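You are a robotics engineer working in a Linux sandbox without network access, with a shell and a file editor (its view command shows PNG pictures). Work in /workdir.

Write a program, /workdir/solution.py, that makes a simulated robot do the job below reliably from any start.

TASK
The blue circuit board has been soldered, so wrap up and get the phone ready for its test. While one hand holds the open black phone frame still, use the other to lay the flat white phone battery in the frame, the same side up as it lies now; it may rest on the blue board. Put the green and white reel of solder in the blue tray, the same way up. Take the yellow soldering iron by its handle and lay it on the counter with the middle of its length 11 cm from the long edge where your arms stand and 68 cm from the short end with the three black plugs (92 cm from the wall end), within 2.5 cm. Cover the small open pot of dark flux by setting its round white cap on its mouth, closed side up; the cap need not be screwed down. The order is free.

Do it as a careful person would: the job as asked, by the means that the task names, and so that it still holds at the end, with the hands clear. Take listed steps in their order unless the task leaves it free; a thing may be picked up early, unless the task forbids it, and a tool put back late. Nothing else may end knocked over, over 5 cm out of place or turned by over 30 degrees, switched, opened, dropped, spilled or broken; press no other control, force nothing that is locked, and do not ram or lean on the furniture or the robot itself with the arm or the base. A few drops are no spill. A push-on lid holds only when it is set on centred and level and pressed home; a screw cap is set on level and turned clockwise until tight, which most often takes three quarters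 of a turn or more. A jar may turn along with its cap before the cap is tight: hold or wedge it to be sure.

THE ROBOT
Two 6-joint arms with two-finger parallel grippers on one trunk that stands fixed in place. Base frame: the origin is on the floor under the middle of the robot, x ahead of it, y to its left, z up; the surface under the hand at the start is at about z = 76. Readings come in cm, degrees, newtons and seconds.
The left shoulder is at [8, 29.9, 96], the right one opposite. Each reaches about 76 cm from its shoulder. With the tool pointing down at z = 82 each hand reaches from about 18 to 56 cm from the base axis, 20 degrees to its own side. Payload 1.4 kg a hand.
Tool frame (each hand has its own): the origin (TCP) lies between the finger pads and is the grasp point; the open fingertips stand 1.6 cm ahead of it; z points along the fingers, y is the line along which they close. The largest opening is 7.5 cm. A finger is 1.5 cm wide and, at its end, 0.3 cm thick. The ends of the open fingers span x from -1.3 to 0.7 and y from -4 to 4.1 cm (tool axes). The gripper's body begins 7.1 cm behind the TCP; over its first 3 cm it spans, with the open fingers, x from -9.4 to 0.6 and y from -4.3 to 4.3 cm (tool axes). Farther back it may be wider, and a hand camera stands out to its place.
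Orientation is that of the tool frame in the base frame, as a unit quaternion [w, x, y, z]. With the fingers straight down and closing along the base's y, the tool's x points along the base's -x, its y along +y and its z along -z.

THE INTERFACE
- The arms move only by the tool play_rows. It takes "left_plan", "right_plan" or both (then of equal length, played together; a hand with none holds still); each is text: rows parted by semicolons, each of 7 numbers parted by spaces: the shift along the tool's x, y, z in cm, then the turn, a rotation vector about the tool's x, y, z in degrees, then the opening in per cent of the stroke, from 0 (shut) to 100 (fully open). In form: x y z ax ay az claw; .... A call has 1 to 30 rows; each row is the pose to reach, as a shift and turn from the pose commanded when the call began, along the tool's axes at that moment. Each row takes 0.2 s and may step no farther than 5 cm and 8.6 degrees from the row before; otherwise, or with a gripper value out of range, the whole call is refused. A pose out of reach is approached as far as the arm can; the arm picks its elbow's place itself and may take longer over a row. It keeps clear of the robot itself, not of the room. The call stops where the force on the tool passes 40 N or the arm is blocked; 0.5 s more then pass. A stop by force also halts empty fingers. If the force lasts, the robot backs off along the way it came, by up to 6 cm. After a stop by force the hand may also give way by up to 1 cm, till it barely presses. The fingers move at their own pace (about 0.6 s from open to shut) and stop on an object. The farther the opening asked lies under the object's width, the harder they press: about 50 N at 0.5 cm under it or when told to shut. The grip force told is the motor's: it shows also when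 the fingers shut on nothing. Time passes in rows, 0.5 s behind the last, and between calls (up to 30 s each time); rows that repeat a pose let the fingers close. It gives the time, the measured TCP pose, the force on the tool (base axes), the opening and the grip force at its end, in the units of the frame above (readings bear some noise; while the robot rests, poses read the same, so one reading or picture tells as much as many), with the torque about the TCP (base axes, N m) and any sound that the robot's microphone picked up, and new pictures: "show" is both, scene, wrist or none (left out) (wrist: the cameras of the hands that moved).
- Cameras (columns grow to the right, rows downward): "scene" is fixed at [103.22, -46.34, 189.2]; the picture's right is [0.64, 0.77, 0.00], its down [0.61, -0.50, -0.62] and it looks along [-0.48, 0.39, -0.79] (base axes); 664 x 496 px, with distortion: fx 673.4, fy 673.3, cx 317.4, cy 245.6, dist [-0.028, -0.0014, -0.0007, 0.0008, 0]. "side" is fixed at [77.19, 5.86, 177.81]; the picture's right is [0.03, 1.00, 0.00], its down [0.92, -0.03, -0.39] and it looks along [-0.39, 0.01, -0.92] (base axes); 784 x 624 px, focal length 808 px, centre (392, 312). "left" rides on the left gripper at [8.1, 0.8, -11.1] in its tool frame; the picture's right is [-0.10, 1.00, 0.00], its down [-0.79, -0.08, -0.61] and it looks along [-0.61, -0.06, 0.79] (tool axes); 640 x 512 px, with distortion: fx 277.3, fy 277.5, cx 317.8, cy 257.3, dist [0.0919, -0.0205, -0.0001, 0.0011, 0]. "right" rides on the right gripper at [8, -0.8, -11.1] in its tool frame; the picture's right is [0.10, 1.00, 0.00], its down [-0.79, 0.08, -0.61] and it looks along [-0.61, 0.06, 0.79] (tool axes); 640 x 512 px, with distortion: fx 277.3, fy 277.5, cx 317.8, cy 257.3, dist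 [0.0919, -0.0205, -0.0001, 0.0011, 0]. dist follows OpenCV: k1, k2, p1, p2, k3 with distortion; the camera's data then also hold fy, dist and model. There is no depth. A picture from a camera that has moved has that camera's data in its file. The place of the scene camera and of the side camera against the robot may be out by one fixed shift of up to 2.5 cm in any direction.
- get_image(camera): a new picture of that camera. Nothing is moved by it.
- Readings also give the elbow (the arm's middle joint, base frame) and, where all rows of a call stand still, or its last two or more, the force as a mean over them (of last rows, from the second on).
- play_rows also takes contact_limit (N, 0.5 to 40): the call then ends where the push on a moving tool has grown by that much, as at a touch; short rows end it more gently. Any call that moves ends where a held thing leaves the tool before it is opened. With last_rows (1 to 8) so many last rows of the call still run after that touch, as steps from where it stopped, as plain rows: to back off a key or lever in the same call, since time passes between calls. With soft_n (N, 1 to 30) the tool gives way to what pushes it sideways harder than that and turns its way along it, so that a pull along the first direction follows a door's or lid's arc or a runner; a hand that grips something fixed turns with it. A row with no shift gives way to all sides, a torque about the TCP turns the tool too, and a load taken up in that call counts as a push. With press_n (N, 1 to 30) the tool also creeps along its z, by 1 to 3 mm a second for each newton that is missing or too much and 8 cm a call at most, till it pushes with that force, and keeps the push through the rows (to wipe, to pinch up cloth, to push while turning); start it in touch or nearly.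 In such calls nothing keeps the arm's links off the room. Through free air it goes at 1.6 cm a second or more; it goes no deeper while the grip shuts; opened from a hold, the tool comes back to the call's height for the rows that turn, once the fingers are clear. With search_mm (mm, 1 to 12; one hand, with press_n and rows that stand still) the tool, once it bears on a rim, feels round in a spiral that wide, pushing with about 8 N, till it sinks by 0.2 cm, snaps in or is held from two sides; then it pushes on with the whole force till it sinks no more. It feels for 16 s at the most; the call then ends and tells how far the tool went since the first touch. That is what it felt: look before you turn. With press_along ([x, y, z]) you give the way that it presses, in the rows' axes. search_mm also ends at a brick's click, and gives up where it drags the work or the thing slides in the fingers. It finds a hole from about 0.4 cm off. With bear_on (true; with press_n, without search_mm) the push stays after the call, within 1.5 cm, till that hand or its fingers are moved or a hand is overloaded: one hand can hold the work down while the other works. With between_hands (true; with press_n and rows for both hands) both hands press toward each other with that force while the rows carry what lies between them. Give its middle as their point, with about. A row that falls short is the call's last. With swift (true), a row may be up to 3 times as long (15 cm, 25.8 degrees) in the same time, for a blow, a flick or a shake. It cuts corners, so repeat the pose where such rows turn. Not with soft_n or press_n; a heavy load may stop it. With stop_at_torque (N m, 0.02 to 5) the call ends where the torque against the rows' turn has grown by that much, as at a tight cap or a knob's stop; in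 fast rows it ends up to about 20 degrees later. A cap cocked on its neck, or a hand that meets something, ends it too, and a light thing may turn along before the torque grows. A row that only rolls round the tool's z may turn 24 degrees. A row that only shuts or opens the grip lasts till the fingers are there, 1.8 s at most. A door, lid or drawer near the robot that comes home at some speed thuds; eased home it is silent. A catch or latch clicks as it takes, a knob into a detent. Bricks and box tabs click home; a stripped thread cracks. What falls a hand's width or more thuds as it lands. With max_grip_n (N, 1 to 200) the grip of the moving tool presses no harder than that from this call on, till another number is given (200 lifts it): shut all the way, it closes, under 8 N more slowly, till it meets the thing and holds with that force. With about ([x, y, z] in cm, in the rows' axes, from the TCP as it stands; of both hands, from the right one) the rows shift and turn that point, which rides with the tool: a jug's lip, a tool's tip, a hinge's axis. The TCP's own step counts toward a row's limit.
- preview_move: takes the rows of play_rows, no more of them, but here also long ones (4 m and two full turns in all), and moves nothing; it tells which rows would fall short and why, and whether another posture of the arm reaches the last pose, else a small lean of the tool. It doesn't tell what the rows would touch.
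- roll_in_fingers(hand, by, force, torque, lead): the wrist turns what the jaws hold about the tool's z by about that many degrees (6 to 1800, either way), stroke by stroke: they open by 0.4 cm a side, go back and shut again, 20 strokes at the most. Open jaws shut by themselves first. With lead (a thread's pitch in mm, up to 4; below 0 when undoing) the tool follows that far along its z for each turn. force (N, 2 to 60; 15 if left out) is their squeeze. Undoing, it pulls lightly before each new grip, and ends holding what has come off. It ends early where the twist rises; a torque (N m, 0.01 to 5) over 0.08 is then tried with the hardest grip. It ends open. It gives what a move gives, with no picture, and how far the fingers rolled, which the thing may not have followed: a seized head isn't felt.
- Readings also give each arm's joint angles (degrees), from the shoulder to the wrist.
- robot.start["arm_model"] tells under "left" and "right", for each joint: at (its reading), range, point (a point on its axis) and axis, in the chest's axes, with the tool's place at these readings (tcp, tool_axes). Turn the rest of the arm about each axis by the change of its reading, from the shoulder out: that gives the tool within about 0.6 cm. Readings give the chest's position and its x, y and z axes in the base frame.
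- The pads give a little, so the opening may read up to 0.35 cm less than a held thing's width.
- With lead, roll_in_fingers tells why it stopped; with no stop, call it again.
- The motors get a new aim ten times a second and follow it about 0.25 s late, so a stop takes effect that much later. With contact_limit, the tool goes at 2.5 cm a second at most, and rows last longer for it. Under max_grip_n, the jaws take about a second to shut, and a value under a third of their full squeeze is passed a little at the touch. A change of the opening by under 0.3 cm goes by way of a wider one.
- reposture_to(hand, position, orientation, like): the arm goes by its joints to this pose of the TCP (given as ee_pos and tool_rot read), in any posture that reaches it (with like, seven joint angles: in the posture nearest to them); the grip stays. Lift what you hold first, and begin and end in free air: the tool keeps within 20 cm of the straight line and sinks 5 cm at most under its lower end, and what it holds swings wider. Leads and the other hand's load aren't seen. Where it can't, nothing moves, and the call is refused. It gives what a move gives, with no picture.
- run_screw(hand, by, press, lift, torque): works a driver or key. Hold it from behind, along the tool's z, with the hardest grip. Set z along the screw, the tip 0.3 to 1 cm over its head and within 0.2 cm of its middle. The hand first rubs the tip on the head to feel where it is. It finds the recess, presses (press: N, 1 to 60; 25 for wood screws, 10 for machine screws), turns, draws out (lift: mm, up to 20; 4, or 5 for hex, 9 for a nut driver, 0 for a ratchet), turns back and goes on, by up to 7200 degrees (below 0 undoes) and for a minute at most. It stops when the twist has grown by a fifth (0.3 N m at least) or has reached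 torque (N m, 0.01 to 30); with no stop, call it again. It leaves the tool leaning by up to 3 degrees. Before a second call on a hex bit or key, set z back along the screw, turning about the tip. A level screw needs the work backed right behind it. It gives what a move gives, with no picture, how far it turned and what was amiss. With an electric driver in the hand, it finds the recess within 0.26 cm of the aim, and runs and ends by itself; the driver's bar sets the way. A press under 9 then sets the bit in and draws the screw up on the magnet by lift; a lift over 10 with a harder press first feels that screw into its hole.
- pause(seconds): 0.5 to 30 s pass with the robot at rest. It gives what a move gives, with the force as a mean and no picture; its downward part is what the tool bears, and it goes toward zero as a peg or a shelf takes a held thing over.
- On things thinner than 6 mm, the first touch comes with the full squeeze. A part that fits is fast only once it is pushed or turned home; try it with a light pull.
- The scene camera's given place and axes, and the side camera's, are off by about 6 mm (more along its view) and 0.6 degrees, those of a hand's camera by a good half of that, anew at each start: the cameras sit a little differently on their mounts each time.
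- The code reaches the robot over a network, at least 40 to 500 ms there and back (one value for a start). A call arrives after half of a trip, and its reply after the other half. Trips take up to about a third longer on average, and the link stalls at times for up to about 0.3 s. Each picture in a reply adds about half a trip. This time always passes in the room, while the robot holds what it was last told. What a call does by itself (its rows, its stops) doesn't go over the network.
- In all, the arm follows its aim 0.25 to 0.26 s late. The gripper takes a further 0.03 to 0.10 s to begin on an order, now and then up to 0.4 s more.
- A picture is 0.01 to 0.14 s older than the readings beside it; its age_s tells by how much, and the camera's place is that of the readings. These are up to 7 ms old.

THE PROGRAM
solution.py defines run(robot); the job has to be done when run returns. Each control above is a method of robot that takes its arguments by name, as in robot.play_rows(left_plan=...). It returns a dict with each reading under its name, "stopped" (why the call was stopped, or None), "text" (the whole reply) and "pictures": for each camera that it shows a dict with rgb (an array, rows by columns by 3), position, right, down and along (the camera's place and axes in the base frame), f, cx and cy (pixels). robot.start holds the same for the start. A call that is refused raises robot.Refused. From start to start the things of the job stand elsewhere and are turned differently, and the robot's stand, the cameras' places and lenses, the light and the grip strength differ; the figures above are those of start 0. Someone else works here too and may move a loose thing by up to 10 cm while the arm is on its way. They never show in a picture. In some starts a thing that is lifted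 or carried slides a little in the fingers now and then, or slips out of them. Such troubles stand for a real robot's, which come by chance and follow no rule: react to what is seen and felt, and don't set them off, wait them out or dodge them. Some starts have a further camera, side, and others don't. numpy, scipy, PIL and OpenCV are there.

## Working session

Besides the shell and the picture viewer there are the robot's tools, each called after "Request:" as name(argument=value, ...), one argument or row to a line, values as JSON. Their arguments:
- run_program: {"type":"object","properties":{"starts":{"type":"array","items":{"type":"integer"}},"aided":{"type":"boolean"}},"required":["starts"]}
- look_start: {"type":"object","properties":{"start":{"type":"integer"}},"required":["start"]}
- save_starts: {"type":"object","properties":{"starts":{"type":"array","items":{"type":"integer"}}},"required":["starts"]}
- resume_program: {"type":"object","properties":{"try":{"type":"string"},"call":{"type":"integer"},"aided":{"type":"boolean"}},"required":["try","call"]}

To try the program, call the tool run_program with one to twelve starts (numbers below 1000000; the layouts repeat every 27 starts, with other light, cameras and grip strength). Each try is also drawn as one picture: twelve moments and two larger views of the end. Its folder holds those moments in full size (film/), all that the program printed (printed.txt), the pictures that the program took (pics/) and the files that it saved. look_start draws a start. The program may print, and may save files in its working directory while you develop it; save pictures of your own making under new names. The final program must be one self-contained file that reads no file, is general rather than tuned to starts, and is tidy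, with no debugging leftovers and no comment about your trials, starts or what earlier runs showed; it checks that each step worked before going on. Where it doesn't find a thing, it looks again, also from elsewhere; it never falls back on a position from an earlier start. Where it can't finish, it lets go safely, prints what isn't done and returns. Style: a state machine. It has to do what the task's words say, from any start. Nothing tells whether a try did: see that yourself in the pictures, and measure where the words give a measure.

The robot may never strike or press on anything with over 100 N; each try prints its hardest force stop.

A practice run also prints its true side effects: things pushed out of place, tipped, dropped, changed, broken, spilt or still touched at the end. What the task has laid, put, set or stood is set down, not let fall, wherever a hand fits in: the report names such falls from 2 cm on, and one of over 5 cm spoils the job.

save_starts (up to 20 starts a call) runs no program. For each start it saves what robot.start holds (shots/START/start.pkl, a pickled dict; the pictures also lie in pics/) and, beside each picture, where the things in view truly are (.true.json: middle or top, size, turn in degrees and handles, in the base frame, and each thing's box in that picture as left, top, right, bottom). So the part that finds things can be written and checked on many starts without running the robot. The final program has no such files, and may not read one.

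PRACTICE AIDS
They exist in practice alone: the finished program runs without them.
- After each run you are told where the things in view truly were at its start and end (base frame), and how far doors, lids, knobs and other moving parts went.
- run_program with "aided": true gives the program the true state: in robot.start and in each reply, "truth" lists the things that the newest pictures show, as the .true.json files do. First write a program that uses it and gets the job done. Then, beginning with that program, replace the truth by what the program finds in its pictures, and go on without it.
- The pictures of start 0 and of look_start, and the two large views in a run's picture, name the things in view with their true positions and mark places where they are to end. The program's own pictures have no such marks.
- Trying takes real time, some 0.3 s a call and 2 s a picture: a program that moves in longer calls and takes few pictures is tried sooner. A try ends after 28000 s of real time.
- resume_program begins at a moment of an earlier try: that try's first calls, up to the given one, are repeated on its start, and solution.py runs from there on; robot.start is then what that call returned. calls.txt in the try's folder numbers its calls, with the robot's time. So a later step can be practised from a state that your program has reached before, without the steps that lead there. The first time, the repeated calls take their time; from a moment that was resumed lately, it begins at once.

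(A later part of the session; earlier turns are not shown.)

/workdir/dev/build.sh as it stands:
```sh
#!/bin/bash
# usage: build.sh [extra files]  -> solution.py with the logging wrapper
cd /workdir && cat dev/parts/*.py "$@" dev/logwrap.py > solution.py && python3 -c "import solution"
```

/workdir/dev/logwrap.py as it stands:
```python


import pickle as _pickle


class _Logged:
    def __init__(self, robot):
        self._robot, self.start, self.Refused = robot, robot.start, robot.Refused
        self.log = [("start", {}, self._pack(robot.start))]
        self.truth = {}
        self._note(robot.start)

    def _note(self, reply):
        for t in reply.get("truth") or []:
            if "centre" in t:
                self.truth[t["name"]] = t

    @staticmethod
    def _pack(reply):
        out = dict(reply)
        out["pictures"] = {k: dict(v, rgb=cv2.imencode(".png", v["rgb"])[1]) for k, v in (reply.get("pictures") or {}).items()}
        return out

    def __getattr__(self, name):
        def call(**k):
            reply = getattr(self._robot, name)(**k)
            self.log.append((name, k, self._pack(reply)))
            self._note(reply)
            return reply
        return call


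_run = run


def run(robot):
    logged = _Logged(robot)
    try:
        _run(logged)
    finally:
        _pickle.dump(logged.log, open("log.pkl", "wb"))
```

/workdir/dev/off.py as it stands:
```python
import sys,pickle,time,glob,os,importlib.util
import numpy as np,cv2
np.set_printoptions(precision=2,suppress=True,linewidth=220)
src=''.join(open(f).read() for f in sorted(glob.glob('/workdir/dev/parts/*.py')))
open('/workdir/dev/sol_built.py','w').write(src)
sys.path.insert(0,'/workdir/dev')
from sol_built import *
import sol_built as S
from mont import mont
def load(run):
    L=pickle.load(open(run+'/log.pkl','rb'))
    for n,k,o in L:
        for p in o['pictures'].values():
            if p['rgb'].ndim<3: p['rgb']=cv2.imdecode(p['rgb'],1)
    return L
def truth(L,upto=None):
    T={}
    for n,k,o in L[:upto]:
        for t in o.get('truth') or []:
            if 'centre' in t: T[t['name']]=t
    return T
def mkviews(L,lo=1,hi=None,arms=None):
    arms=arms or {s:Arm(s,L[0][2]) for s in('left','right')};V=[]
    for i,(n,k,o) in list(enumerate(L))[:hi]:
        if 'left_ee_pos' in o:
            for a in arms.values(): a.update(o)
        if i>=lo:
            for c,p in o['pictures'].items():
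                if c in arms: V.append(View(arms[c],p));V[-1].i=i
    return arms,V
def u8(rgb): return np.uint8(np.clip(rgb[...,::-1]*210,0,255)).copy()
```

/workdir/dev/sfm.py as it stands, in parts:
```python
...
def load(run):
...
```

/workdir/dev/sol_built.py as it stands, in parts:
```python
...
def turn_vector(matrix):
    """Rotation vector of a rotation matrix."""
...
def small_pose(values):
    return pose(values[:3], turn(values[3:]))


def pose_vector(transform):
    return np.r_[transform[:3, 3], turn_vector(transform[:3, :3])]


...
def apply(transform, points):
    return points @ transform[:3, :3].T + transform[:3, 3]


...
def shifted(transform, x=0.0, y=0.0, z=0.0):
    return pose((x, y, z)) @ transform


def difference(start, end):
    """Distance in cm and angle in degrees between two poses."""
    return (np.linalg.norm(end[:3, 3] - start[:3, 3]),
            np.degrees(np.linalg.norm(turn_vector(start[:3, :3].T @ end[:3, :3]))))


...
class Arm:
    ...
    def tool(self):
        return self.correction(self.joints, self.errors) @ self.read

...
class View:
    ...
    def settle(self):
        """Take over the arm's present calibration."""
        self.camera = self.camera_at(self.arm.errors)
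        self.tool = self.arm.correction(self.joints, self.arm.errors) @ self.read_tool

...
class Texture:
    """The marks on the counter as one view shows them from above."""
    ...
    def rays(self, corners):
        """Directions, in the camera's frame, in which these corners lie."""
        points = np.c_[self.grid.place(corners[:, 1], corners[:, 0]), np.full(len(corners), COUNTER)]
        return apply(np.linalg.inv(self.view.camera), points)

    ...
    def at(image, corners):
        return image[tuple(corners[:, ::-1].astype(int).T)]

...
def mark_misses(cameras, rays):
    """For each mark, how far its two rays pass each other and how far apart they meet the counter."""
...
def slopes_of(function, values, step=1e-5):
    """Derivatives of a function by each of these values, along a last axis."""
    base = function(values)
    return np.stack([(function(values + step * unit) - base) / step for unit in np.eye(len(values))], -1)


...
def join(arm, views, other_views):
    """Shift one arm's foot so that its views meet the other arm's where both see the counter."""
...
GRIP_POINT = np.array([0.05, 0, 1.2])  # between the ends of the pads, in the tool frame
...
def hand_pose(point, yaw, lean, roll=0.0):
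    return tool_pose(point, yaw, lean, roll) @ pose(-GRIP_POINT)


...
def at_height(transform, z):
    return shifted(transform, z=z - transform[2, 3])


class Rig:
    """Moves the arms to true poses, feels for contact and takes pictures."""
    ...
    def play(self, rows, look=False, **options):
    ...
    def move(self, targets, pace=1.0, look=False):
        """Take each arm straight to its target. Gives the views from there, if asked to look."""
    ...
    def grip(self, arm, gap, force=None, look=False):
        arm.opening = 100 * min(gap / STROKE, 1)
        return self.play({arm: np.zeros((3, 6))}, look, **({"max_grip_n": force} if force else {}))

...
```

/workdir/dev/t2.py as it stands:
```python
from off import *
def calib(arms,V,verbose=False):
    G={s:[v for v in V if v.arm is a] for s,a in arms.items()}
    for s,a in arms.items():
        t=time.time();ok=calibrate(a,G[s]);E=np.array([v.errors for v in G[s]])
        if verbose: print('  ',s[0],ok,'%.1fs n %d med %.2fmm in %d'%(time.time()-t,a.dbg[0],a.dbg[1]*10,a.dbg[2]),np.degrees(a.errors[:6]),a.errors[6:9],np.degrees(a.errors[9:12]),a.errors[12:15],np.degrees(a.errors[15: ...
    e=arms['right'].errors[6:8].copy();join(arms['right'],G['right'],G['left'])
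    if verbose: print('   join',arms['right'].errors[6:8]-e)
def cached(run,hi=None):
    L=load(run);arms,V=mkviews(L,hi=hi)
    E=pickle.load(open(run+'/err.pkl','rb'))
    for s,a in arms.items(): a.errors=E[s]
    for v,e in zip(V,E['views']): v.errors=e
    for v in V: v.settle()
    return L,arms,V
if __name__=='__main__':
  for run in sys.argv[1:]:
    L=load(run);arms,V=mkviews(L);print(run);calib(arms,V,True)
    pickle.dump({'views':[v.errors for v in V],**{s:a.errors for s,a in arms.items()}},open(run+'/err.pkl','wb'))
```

View /workdir/dev/m.png

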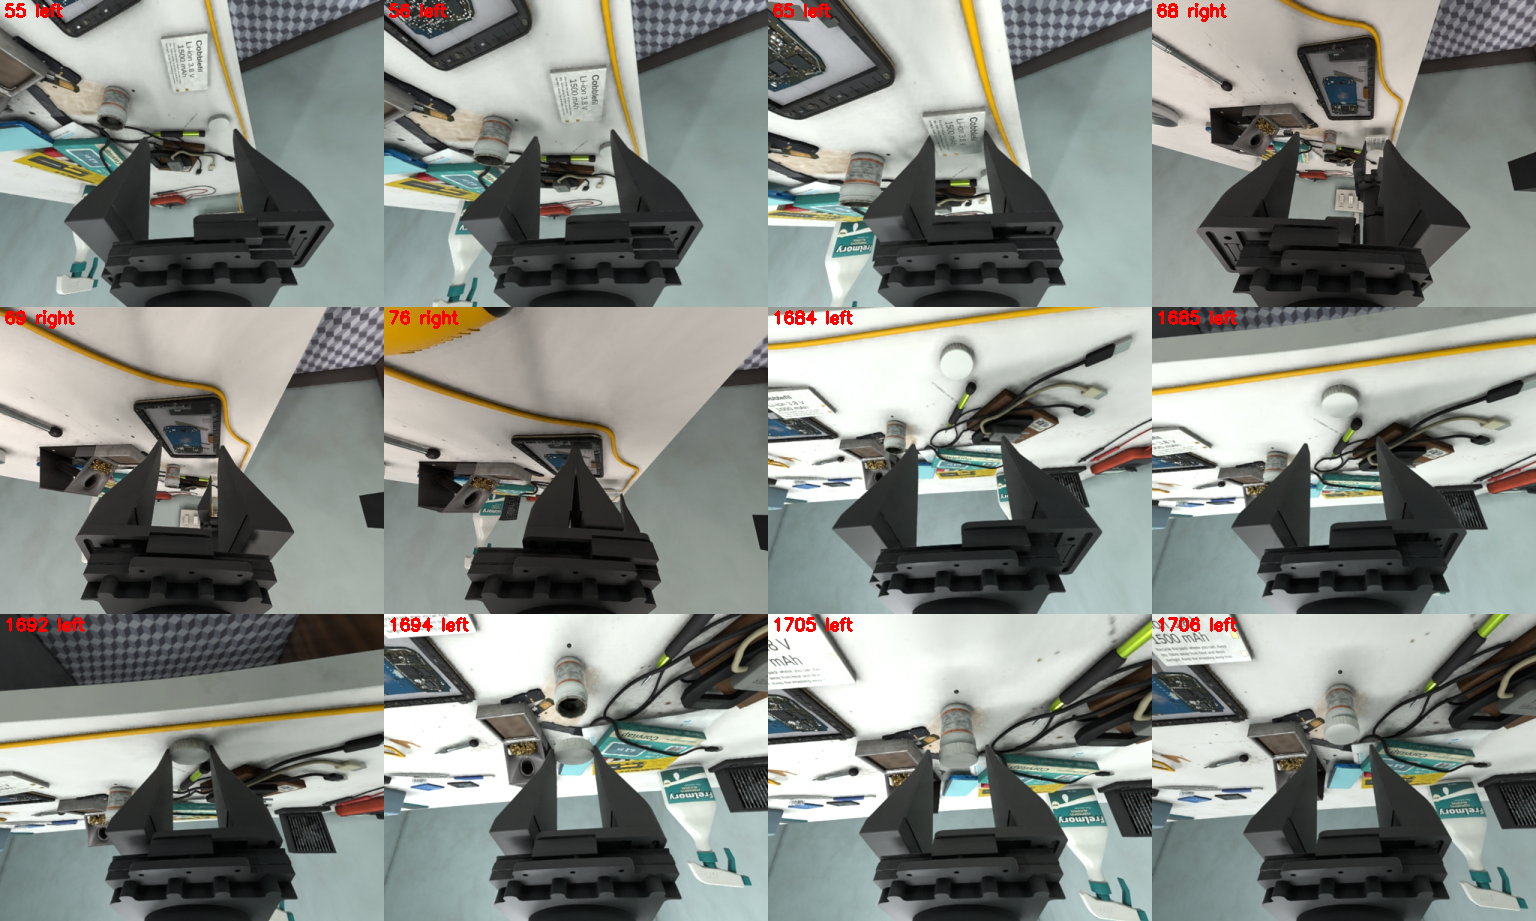

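```bash
cd /workdir && cat > dev/c1.py <<'E'
# how far are the close-up views from the survey calibration?
import sys; sys.path.insert(0,'/workdir/dev')
from t2 import *
run=sys.argv[1]
L=load(run);arms,V=mkviews(L,hi=9);calib(arms,V,True)
_,W=mkviews(L,lo=9,arms=arms)
def register(view,tex,verbose=True):
    view.errors=np.zeros(6);view.settle();cam0=view.camera.copy()
    for match,tols in ((Texture.recognise,(1.5,0.6,0.3)),(Texture.track,(0.4,0.2,0.1)),(Texture.track,(0.1,0.06))):
        a=Texture(view);R=[];C=[];Pl=[]
        if len(a.corners)==0: return None
        for b in tex:
            h,t=match(a,b)
            if len(h)>=8: R.append(np.stack([a.rays(h),b.rays(t)],1));C+= [b.view.camera]*len(h);Pl.append(a.at(a.pale,h))
        if not R: continue
        R=np.concatenate(R);C=np.array(C);Pl=np.concatenate(Pl)
        sp=np.r_[[0.6]*3,np.radians([1.2]*3)]
        def f(e):
            return mark_misses(np.stack([np.broadcast_to(cam0@small_pose(e),C.shape),C],1),R)
        for tol in np.repeat(tols,3):
            m=f(view.errors);J=slopes_of(f,view.errors)
            tr=np.cumprod(1/(1+(m/tol)**2),axis=1)*0.5/tol;tr[:,1]*=np.where(Pl|(m[:,1]<0),1,0.15)
            A=np.vstack([(J*tr[...,None]).reshape(-1,6),np.diag(1/sp)])
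            view.errors=view.errors-np.linalg.solve(A.T@A,A.T@np.r_[(m*tr).ravel(),view.errors/sp])
        view.settle()
    m=f(view.errors)
    D=view.camera@np.linalg.inv(cam0);g=apply(view.tool,GRIP_POINT)
    return (np.abs(m).max(1)<0.08).sum(),len(m),apply(D,g)-g,np.degrees(turn_vector(D[:3,:3])),g
tex={a:[Texture(v) for v in V if v.arm is a] for a in arms.values()}
for w in W:
    try: r=register(w,tex[w.arm])
    except Exception as e: r=None
    print(w.i,w.arm.side[0],np.degrees(w.joints).round(),'' if r is None else 'in %d/%d dgrip %s drot %s at %s'%r)
E
python3 dev/c1.py runs/007_start0
```

```text
   l True 4.1s n 1785 med 0.26mm in 559 [-0.01  0.5  -0.45 -1.95  1.25  0.1 ] [0.01 0.01 0.2 ] [-0.05 -0.52  0.  ] [-0.04 -0.    0.04] [-0.23  0.03  0.03] [541 693 453 498 434 390 140 421]
   r True 3.8s n 1421 med 0.25mm in 671 [-0.    1.12  0.28 -0.32 -0.11  0.95] [ 0.   -0.    0.85] [ 0.13 -0.35 -0.  ] [-0.02 -0.18  0.17] [-0.05  0.21 -0.17] [403 295 117 439 342 580 352 314]
   join [1.05 0.15]
10 l [ 17.  67.  28.  64.  69. -38.] in 56/97 dgrip [ 0.64 -0.41  1.14] drot [-0.48 -1.79 -0.12] at [60.23  9.62 86.45]
11 l [ 17.  62.  49.  48.  69. -38.] 
17 l [ 17.  66.  51.  42.  69. -38.] in 12/16 dgrip [ 0.01 -0.08 -0.28] drot [0.31 0.53 0.05] at [59.99  9.84 77.08]
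18 l [ 17.  65.  49.  46.  69. -38.] in 32/44 dgrip [-0.09  0.09 -0.48] drot [0.46 0.61 0.08] at [59.21  9.97 78.34]
19 l [ 35.  55.  63.  41. 110.  41.] in 14/26 dgrip [-0.09 -0.04 -0.27] drot [-0.02  0.03  0.08] at [53.35  1.48 81.49]
28 l [ 36.  59.  64.  37. 110.  42.] 
29 l [ 35.  58.  59.  45. 110.  42.] 
30 l [ 36.  56.  49.  57. 110.  42.] in 55/85 dgrip [-0.12 -0.13 -0.26] drot [0.14 0.05 0.08] at [52.74  1.36 86.25]
33 r [  3.  23. 102.  23.  92.   1.] in 228/309 dgrip [-0.   -0.   -0.14] drot [ 0.01 -0.11  0.02] at [ 52.29 -27.86  87.48]
34 r [  3.  31. 106.  14.  92.   2.] in 173/219 dgrip [ 0.2  -0.1  -0.18] drot [-0.09 -0.02 -0.11] at [ 52.29 -27.77  81.27]
40 r [  3.  35. 108.   6.  92.   2.] in 101/108 dgrip [ 0.28 -0.06 -0.27] drot [-0.09  0.19 -0.19] at [ 52.31 -27.72  77.54]
41 r [  3.  32. 108.  12.  92.   2.] in 163/185 dgrip [ 0.16 -0.06 -0.33] drot [-0.06  0.19 -0.04] at [ 51.3  -27.82  79.55]
42 r [ 28.  29. 109.  13. 104.  22.] 
51 r [ 28.  34. 110.   8. 104.  24.] 
52 r [ 28.  29. 108.  16. 104.  24.] 
53 r [ 28.  23. 101.  29. 104.  24.] in 10/45 dgrip [-0.06 -0.08 -0.17] drot [ 0.05  0.28 -0.09] at [ 46.64 -11.45  87.52]
55 l [ -0.  27.  96.  51. 112.  69.] in 113/349 dgrip [-0.13  0.02  0.04] drot [-0.34 -0.08  0.04] at [46.31 33.23 86.3 ]
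56 l [ -0.  33. 101.  39. 112.  69.] in 79/187 dgrip [-0.1  -0.05  0.03] drot [-0.32  0.06  0.08] at [47.13 33.37 80.89]
65 l [  0.  37. 104.  33. 113.  69.] in 55/87 dgrip [-0.12 -0.01 -0.05] drot [ 0.07 -0.15 -0.09] at [46.35 33.45 76.79]
66 l [ -0.  36. 104.  36. 112.  69.] in 48/85 dgrip [-0.17 -0.07 -0.07] drot [-0.09  0.02  0.03] at [45.31 33.38 77.6 ]
68 r [ 42.  54.  50.  43.  72. -29.] in 6/81 dgrip [ 0.27 -0.18 -0.12] drot [-0.45 -0.28 -0.44] at [48.36 11.85 87.56]
69 r [ 42.  60.  55.  34.  72. -29.] in 0/30 dgrip [ 0.42 -0.11 -0.18] drot [-0.28  0.11 -0.36] at [48.38 12.24 81.25]
76 r [ 42.  62.  60.  25.  72. -29.] 
77 l [ 11.  52.  68.  74. 119. 102.] in 40/115 dgrip [-0.12  0.24  0.1 ] drot [ 0.21 -0.    0.11] at [49.14 27.21 81.19]
1678 l [ 14.  55.  68.  70. 116. 104.] 
1679 l [ 14.  55.  67.  71. 116. 104.] 
1680 l [ 14.  55.  67.  71. 116. 104.] 
1684 l [-22.  19. 110.  24.  78. -19.] in 33/130 dgrip [-0.03  0.   -0.04] drot [-0.08  0.27  0.02] at [45.91 44.23 86.41]
1685 l [-22.  27. 113.  15.  78. -20.] in 20/43 dgrip [-0.09  0.04 -0.08] drot [-0.27  0.47 -0.11] at [46.32 44.47 81.14]
1692 l [-23.  32. 116.   6.  78. -20.] 
1693 l [-22.  24. 111.  21.  78. -20.] in 23/42 dgrip [-0.15  0.16 -0.09] drot [-0.08  0.06  0.27] at [45.45 44.33 83.  ]
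1694 l [-4. 37. 85. 29. 87. -4.] in 93/296 dgrip [-0.06  0.08 -0.08] drot [-0.15  0.1   0.08] at [56.99 33.26 85.75]
1705 l [-4. 41. 89. 22. 87. -4.] in 45/96 dgrip [-0.05  0.01 -0.1 ] drot [-0.05 -0.08 -0.02] at [56.73 33.34 80.92]
1706 l [-4. 39. 85. 30. 87. -4.] in 95/227 dgrip [-0.08  0.04 -0.12] drot [-0.04  0.15  0.08] at [56.24 33.26 84.04]
1707 l [-4. 36. 76. 43. 87. -4.] in 248/556 dgrip [-0.02 -0.07 -0.05] drot [-0.05  0.23 -0.03] at [56.2  33.37 90.11]
1708 l [-0. 20. 87. 69. 88. -1.] in 106/433 dgrip [-0.    0.11  0.05] drot [ 0.08 -0.12  0.17] at [40.39 30.07 93.93]
```

```bash
cd /workdir && cat > dev/s3.py <<'E'

np.set_printoptions(precision=2,suppress=True,linewidth=200)
def run(robot):
    rig=Rig(robot);L,R=rig.arms
    for name,gain,step,rows in (('g1',1,.3,1),('g.5',.5,.3,1),('g.3',.3,.3,1),('g0',0,.3,1),('g.5r3',.5,.3,3),('g.5s.6',.5,.6,3)):
        T={L:hand_pose((61,31,90),-5,30),R:hand_pose((52,-28,88),0,28)}
        rig.move({a:shifted(t,z=8) for a,t in T.items()})
        rig.move({a:shifted(t,z=4) for a,t in T.items()},0.4)
        rig.move({a:shifted(t,z=2.8) for a,t in T.items()})
        E=[]
        for i in range(int(3.6/step)):
            W={}
            for a,t in T.items():
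                z=a.tool[2,3]
                w=gain*pose_vector(np.linalg.inv(a.read)@at_height(t,z));w[:3]+=a.read[:3,:3].T@np.array([0,0,-step]);w[3:]=np.degrees(w[3:])
                W[a]=np.outer(np.arange(1,rows+1)/rows,w)
            rig.play(W)
            E.append([np.r_[a.tool[:3,3]-t[:3,3],difference(a.tool,t)[1]] for a,t in T.items()])
        E=np.array(E)
        for j in (0,1):
            print(name,'LR'[j],'rms',np.sqrt((E[2:,j]**2).mean(0))[[0,1,3]],'dz',np.diff(E[:,j,2]),'x',E[:,j,0])
E
dev/build.sh dev/s3.py
```

```text
(no output)
```

Request:
run_program(
  starts=[1,2],
)

```text
start 1: the program ran to its end; ended at 79 s after 84 calls; force stops 0; side effects: none; picture: runs/008_start1/film.png
truly, at the start (base frame, cm): phone frame middle [44.5, 13.5, 76.3], turned -92.0 degrees; white phone battery middle [41.9, 27.9, 76.3], turned -134.0 degrees; solder reel middle [44.5, -34.3, 77.5], turned -101.0 degrees; blue parts tray top [40.5, -17.0, 76.3], turned -90.0 degrees; yellow soldering iron middle [53.3, 5.1, 77.1], turned 121.0 degrees; repair counter top [49.0, 18.0, 76.0], turned -90.0 degrees; white flux pot cap middle [39.8, 39.0, 76.5], turned -90.0 degrees; small flux pot middle [53.7, 31.0, 78.3], turned -82.0 degrees; yellow cord middle [41.9, 34.0, 76.7]; blue circuit board middle [45.1, 14.9, 76.4], turned -94.0 degrees; blue parts tray middle [40.5, -17.0, 76.8], turned -90.0 degrees; tiny port board middle [49.3, 16.3, 76.1], turned -90.0 degrees; green precision screwdriver middle [48.0, 38.2, 76.6], turned -25.0 degrees; black speaker module middle [53.5, 21.8, 76.2], turned -77.0 degrees; metal shield plate middle [50.2, -12.5, 76.5], turned -128.0 degrees; green charging board middle [55.2, 23.7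, 76.1], turned -58.0 degrees
truly, at the end (base frame, cm): phone frame middle [44.5, 13.5, 76.3], turned -92.0 degrees; white phone battery middle [41.9, 27.9, 76.3], turned -134.0 degrees; solder reel middle [44.5, -34.3, 77.5], turned -101.0 degrees; blue parts tray top [40.5, -17.0, 76.3], turned -90.0 degrees; yellow soldering iron middle [53.3, 5.1, 77.1], turned 121.0 degrees; repair counter top [49.0, 18.0, 76.0], turned -90.0 degrees; white flux pot cap middle [39.8, 39.0, 76.5], turned -90.0 degrees; small flux pot middle [53.7, 31.0, 78.3], turned -82.0 degrees; warmer key middle [58.7, -35.2, 81.6], slid to -0.0 (shut 0.0, open 0.2); steel pry rod middle [55.8, -25.5, 76.3], turned -108.0 degrees; black antenna cover middle [60.5, 26.1, 76.2], turned -117.0 degrees; green screen box middle [65.3, 39.4, 77.9], turned -112.0 degrees; white wipes box middle [62.2, -25.2, 76.9], turned -112.0 degrees; thick black lead middle [65.0, 41.1, 78.1]; white wall charger middle [57.0, -17.7, 77.1], turned -105.0 degrees; green charging board middle [55.2, 23.7, 76.1], turned -58.0 degrees
truly, parts that move: warmer key slides from 0 (shut) to 2 (open) mm: -0 at the start, -0 to -0 on the way, -0 at the end
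g1 L rms [0.08 0.05 0.32] dz [-0.28  0.04 -0.54 -0.32 -0.23 -0.58 -0.14  0.06  0.01  0.06 -0.25] x [ 0.   -0.02  0.05 -0.04 -0.01  0.07 -0.12  0.08 -0.06 -0.01  0.17 -0.02]
g1 R rms [0.05 0.02 0.09] dz [-0.41 -0.24 -0.28 -0.36 -0.24 -0.33 -0.33 -0.36 -0.28 -0.14 -0.35] x [ 0.03 -0.04 -0.01 -0.02  0.01  0.05 -0.07 -0.03  0.08 -0.06  0.09 -0.02]
g.5 L rms [0.06 0.04 0.23] dz [-0.31 -0.34 -0.23 -0.39 -0.02 -0.24 -0.44 -0.14 -0.47 -0.14 -0.25] x [-0.01  0.07  0.   -0.07 -0.05  0.08  0.05 -0.03  0.07 -0.09  0.    0.02]
g.5 R rms [0.06 0.06 0.31] dz [-0.27 -0.24 -0.07 -0.04 -0.15 -0.49 -0.25 -0.26 -0.34 -0.37 -0.25] x [ 0.03 -0.03 -0.14 -0.04 -0.    0.05 -0.01 -0.03  0.05  0.01 -0.06  0.06]
g.3 L rms [0.04 0.04 0.18] dz [-0.46 -0.33 -0.21 -0.23 -0.31 -0.4  -0.2  -0.35 -0.4  -0.18 -0.21] x [ 0.13  0.06 -0.04  0.04  0.07  0.    0.    0.04  0.04 -0.05  0.    0.01]
g.3 R rms [0.07 0.04 0.56] dz [-0.01  0.07 -0.26 -0.26 -0.1  -0.5  -0.15 -0.19 -0.34 -0.48 -0.26] x [-0.19 -0.15  0.14  0.07  0.04  0.07  0.02  0.05  0.08  0.1  -0.   -0.  ]
g0 L rms [0.06 0.06 0.4 ] dz [-0.52 -0.09 -0.39 -0.32 -0.46 -0.23 -0.23 -0.29 -0.27 -0.43 -0.3 ] x [ 0.07 -0.02  0.11  0.02  0.06  0.02  0.02  0.1   0.05  0.06  0.    0.02]
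g0 R rms [0.22 0.03 1.43] dz [-0.15 -0.15 -0.04 -0.42 -0.2  -0.24 -0.36 -0.27 -0.29 -0.28 -0.35] x [0.14 0.16 0.21 0.25 0.18 0.18 0.21 0.17 0.24 0.27 0.28 0.2 ]
g.5r3 L rms [0.05 0.04 0.16] dz [ 0.   -0.58 -0.31 -0.37 -0.22 -0.26 -0.22 -0.41 -0.29 -0.47 -0.14] x [-0.04  0.08  0.01 -0.02 -0.08 -0.03 -0.02  0.08 -0.02  0.04 -0.08 -0.01]
g.5r3 R rms [0.07 0.04 0.25] dz [-0.24 -0.05 -0.41 -0.08 -0.29 -0.17 -0.31 -0.48 -0.21 -0.28 -0.38] x [-0.09 -0.13  0.04 -0.06 -0.01  0.09  0.13  0.1  -0.05 -0.01  0.01 -0.05]
g.5s.6 L rms [0.07 0.06 0.27] dz [-0.47 -0.87 -0.31 -0.61 -0.22] x [ 0.1   0.09 -0.01  0.01 -0.04  0.14]
g.5s.6 R rms [0.05 0.02 0.49] dz [-0.44 -0.31 -0.41 -0.62 -0.44] x [ 0.03  0.05  0.01  0.04 -0.02  0.08]

start 2: the program ran to its end; ended at 109 s after 84 calls; force stops 0; side effects: none; picture: runs/008_start2/film.png
truly, at the start (base frame, cm): phone frame middle [49.5, 13.5, 76.3], turned -92.0 degrees; white phone battery middle [47.5, 26.1, 76.3], turned 16.0 degrees; solder reel middle [46.7, -42.7, 77.5], turned -72.0 degrees; blue parts tray top [45.5, -17.0, 76.3], turned -90.0 degrees; yellow soldering iron middle [58.3, 5.1, 77.1], turned 121.0 degrees; repair counter top [54.0, 18.0, 76.0], turned -90.0 degrees; white flux pot cap middle [44.8, 39.0, 76.5], turned -90.0 degrees; small flux pot middle [57.2, 28.1, 78.3], turned 16.0 degrees; yellow cord middle [46.9, 34.0, 76.7]; blue circuit board middle [50.1, 14.9, 76.4], turned -94.0 degrees; blue parts tray middle [45.5, -17.0, 76.8], turned -90.0 degrees; tiny port board middle [54.3, 16.3, 76.1], turned -90.0 degrees; green precision screwdriver middle [53.0, 38.2, 76.6], turned -25.0 degrees; black speaker module middle [58.5, 21.8, 76.2], turned -77.0 degrees; green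 charging board middle [60.2, 23.7, 76.1], turned -58.0 degrees; metal shield plate middle [55.2, -12.5, 76.5], turned -128.0 degrees
truly, at the end (base frame, cm): phone frame middle [49.5, 13.5, 76.3], turned -92.0 degrees; white phone battery middle [47.5, 26.1, 76.3], turned 16.0 degrees; solder reel middle [46.7, -42.7, 77.5], turned -72.0 degrees; blue parts tray top [45.5, -17.0, 76.3], turned -90.0 degrees; yellow soldering iron middle [58.3, 5.1, 77.1], turned 121.0 degrees; repair counter top [54.0, 18.0, 76.0], turned -90.0 degrees; white flux pot cap middle [44.8, 39.0, 76.5], turned -90.0 degrees; small flux pot middle [57.2, 28.1, 78.3], turned 16.0 degrees; steel pry rod middle [60.8, -25.5, 76.3], turned -108.0 degrees; warmer key middle [63.7, -35.2, 81.6], slid to -0.0 (shut 0.0, open 0.2); black antenna cover middle [65.5, 26.1, 76.2], turned -117.0 degrees; green charging board middle [60.2, 23.7, 76.1], turned -58.0 degrees; thin black wire middle [57.8, 38.2, 76.2]; black speaker module middle [58.5, 21.8, 76.2], turned -77.0 degrees; blue parts tray middle [45.5, -17.0, 76.8], turned -90.0 degrees; short black wire middle [58.8, 41.1, 76.2]
truly, parts that move: warmer key slides from 0 (shut) to 2 (open) mm: -0 at the start, -0 to -0 on the way, -0 at the end
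g1 L rms [0.05 0.05 0.21] dz [-0.39 -0.   -0.4  -0.04 -0.08 -0.43 -0.51  0.05 -0.35 -0.38 -0.04] x [-0.09 -0.02  0.01 -0.05 -0.04  0.06  0.01 -0.1   0.07  0.02 -0.04  0.  ]
g1 R rms [0.06 0.06 0.3 ] dz [-0.41 -0.29 -0.37 -0.26 -0.23 -0.42 -0.31 -0.31 -0.08 -0.55 -0.23] x [ 0.02 -0.07 -0.01  0.09 -0.03  0.02  0.04 -0.12 -0.04  0.03 -0.02  0.11]
g.5 L rms [0.08 0.06 0.42] dz [-0.27 -0.5  -0.37  0.06 -0.42  0.04 -0.22 -0.14 -0.04 -0.18 -0.29] x [-0.02  0.04 -0.09 -0.14  0.01 -0.06  0.06 -0.04 -0.06  0.11  0.08 -0.03]
g.5 R rms [0.09 0.06 0.31] dz [-0.39 -0.05 -0.21 -0.17 -0.23 -0.25 -0.31 -0.24 -0.3  -0.38 -0.29] x [ 0.04 -0.06 -0.07 -0.03  0.06  0.19  0.16  0.04  0.07 -0.04 -0.03 -0.01]
g.3 L rms [0.12 0.05 0.38] dz [-0.59 -0.39 -0.14 -0.56 -0.21 -0.2  -0.33 -0.12 -0.17 -0.37  0.12] x [-0.39 -0.15 -0.22 -0.18 -0.14 -0.09 -0.03 -0.04  0.02  0.12 -0.18  0.06]
g.3 R rms [0.09 0.04 0.33] dz [-0.18 -0.15 -0.62 -0.11 -0.18 -0.24 -0.29 -0.29 -0.37 -0.25 -0.2 ] x [ 0.01 -0.02 -0.06 -0.15 -0.13  0.07  0.06  0.1   0.06  0.09 -0.03  0.02]
g0 L rms [0.36 0.07 0.92] dz [-0.23 -0.33 -0.31 -0.33 -0.28 -0.21 -0.45 -0.45 -0.14 -0.37 -0.19] x [0.31 0.35 0.34 0.39 0.34 0.41 0.43 0.32 0.29 0.34 0.28 0.34]
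g0 R rms [0.11 0.04 1.18] dz [-0.33 -0.17 -0.18 -0.19 -0.28 -0.15 -0.34 -0.4  -0.18 -0.46 -0.15] x [0.11 0.04 0.04 0.07 0.09 0.05 0.15 0.16 0.15 0.15 0.06 0.1 ]
g.5r3 L rms [0.11 0.04 0.36] dz [ 0.   -0.01 -0.3  -0.18 -0.15 -0.72 -0.02 -0.    0.02 -0.11 -0.43] x [ 0.17 -0.07  0.   -0.01  0.06  0.06 -0.1  -0.1  -0.09  0.07  0.22  0.17]
g.5r3 R rms [0.04 0.02 0.3 ] dz [-0.08 -0.09 -0.18 -0.48 -0.14 -0.24 -0.28 -0.38 -0.23 -0.45 -0.16] x [ 0.06  0.04  0.04  0.03 -0.05  0.05  0.03  0.09 -0.02 -0.03 -0.01 -0.04]
g.5s.6 L rms [0.08 0.06 0.37] dz [-0.56 -0.42 -0.63 -0.17 -0.29] x [-0.1  -0.03 -0.02 -0.03  0.12  0.1 ]
g.5s.6 R rms [0.05 0.04 0.28] dz [-0.62 -0.43 -0.65 -0.55 -0.43] x [ 0.12  0.08  0.1  -0.03 -0.    0.01]
```

```bash
cd /workdir && cat > dev/s4.py <<'E'

np.set_printoptions(precision=2,suppress=True,linewidth=200)
def run(robot):
    rig=Rig(robot);L,R=rig.arms
    F=np.array([50,16,86.])
    rig.move({L:hand_pose(F+(0,22,2),-40,28)})
    R.opening=0
    for ry,rl,rr in ((45,40,0),(60,35,0),(60,40,0),(75,35,0),(75,40,0),(90,40,0),(60,40,-10),(60,40,10)):
        for _ in range(3): rig.move({R:hand_pose(F+(-2.6,-6.9,1.3),ry,rl,rr)})
        out=[]
        for ly,gap in ((0,6.9),(-90,5.5)):
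            rig.grip(L,gap)
            for ll in (22,30,36):
                lo,hi=-6,10
                for _ in range(5):
                    c=(lo+hi)/2
                    w=pose_vector(np.linalg.inv(L.read)@hand_pose(F+(0,c,1.1),ly,ll));w[3:]=np.degrees(w[3:])
                    t=robot.preview_move(left_plan=' '.join('%.3f'%v for v in (*w,L.opening)))['text']
                    if 'other arm' in t: lo=c
                    else: hi=c
                out.append(hi)
        print((ry,rl,rr),np.degrees(R.joints).round(),'least c: length grip',out[:3],'width grip',out[3:])
    print(t)
E
dev/build.sh dev/s4.py
```

```text
(no output)
```

Request:
run_program(
  starts=[0],
  aided=true,
)

```text
start 0: the program ran to its end; ended at 92 s after 281 calls; force stops 0; side effects: none; picture: runs/009_start0/film.png
truly, at the start (base frame, cm): phone frame middle [49.5, 18.5, 76.3], turned -92.0 degrees; white phone battery middle [45.3, 33.0, 76.3], turned 71.0 degrees; solder reel middle [52.3, -28.6, 77.5], turned 61.0 degrees; blue parts tray top [45.5, -12.0, 76.3], turned -90.0 degrees; yellow soldering iron middle [58.3, 10.1, 77.1], turned 121.0 degrees; repair counter top [54.0, 23.0, 76.0], turned -90.0 degrees; white flux pot cap middle [44.8, 44.0, 76.5], turned -90.0 degrees; small flux pot middle [55.6, 32.9, 78.3], turned -78.0 degrees; blue parts tray middle [45.5, -12.0, 76.8], turned -90.0 degrees; warmer key middle [63.7, -30.2, 81.6], slid to -0.0 (shut 0.0, open 0.2); steel pry rod middle [60.8, -20.5, 76.3], turned -108.0 degrees; metal shield plate middle [55.2, -7.5, 76.5], turned -128.0 degrees; screen warmer middle [66.2, -39.5, 79.3], turned -90.0 degrees; white wall charger middle [62.0, -12.7, 77.1], turned -105.0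 degrees; glass screen guard middle [56.7, -7.0, 76.1], turned -151.0 degrees; black back cover middle [57.4, -7.1, 76.3], turned -128.0 degrees
truly, at the end (base frame, cm): phone frame middle [49.5, 18.5, 76.3], turned -92.0 degrees; white phone battery middle [45.3, 33.0, 76.3], turned 71.0 degrees; solder reel middle [52.3, -28.6, 77.5], turned 61.0 degrees; blue parts tray top [45.5, -12.0, 76.3], turned -90.0 degrees; yellow soldering iron middle [58.3, 10.1, 77.1], turned 121.0 degrees; repair counter top [54.0, 23.0, 76.0], turned -90.0 degrees; white flux pot cap middle [44.8, 44.0, 76.5], turned -90.0 degrees; small flux pot middle [55.6, 32.9, 78.3], turned -78.0 degrees; yellow cord middle [46.9, 39.0, 76.7]; green precision screwdriver middle [53.0, 43.2, 76.6], turned -25.0 degrees; thin black wire middle [57.8, 43.2, 76.2]; long black lead middle [55.5, 47.5, 76.8]; blue circuit board middle [50.1, 19.9, 76.4], turned -94.0 degrees; grey adapter middle [56.8, 51.6, 78.8], turned -106.0 degrees; short black wire middle [58.8, 46.1, 76.2]; cream cord middle [51.6, 52.5, 77.4]
truly, parts that move: warmer key slides from 0 (shut) to 2 (open) mm: -0 at the start, -0 to -0 on the way, -0 at the end
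(45, 40, 0) [43. 42. 76. 22. 89. -1.] least c: length grip [-2.0, -1.5, -1.0] width grip [-5.5, -5.5, -5.5]
(60, 35, 0) [ 41.  48.  63.  36.  80. -16.] least c: length grip [-1.5, -1.0, -0.5] width grip [-4.5, -5.5, -5.5]
(60, 40, 0) [ 41.  43.  74.  24.  78. -15.] least c: length grip [-4.0, -2.5, -2.0] width grip [-5.5, -5.5, -5.5]
(75, 35, 0) [ 39.  52.  56.  43.  70. -30.] least c: length grip [-1.5, -1.0, -1.0] width grip [-5.5, -5.5, -5.5]
(75, 40, 0) [ 38.  46.  67.  33.  67. -30.] least c: length grip [-3.5, -2.5, -2.5] width grip [-5.5, -5.5, -5.5]
(90, 40, 0) [ 37.  54.  53.  47.  59. -46.] least c: length grip [-3.0, -2.5, -4.5] width grip [-5.5, -5.5, -5.5]
(60, 40, -10) [ 44.  41.  78.  20.  90. -12.] least c: length grip [-1.5, -2.0, -1.5] width grip [-5.5, -5.5, -5.5]
(60, 40, 10) [ 38.  48.  65.  32.  66. -19.] least c: length grip [-3.5, -3.0, -3.5] width grip [-5.5, -5.5, -5.5]
every row is in reach
```

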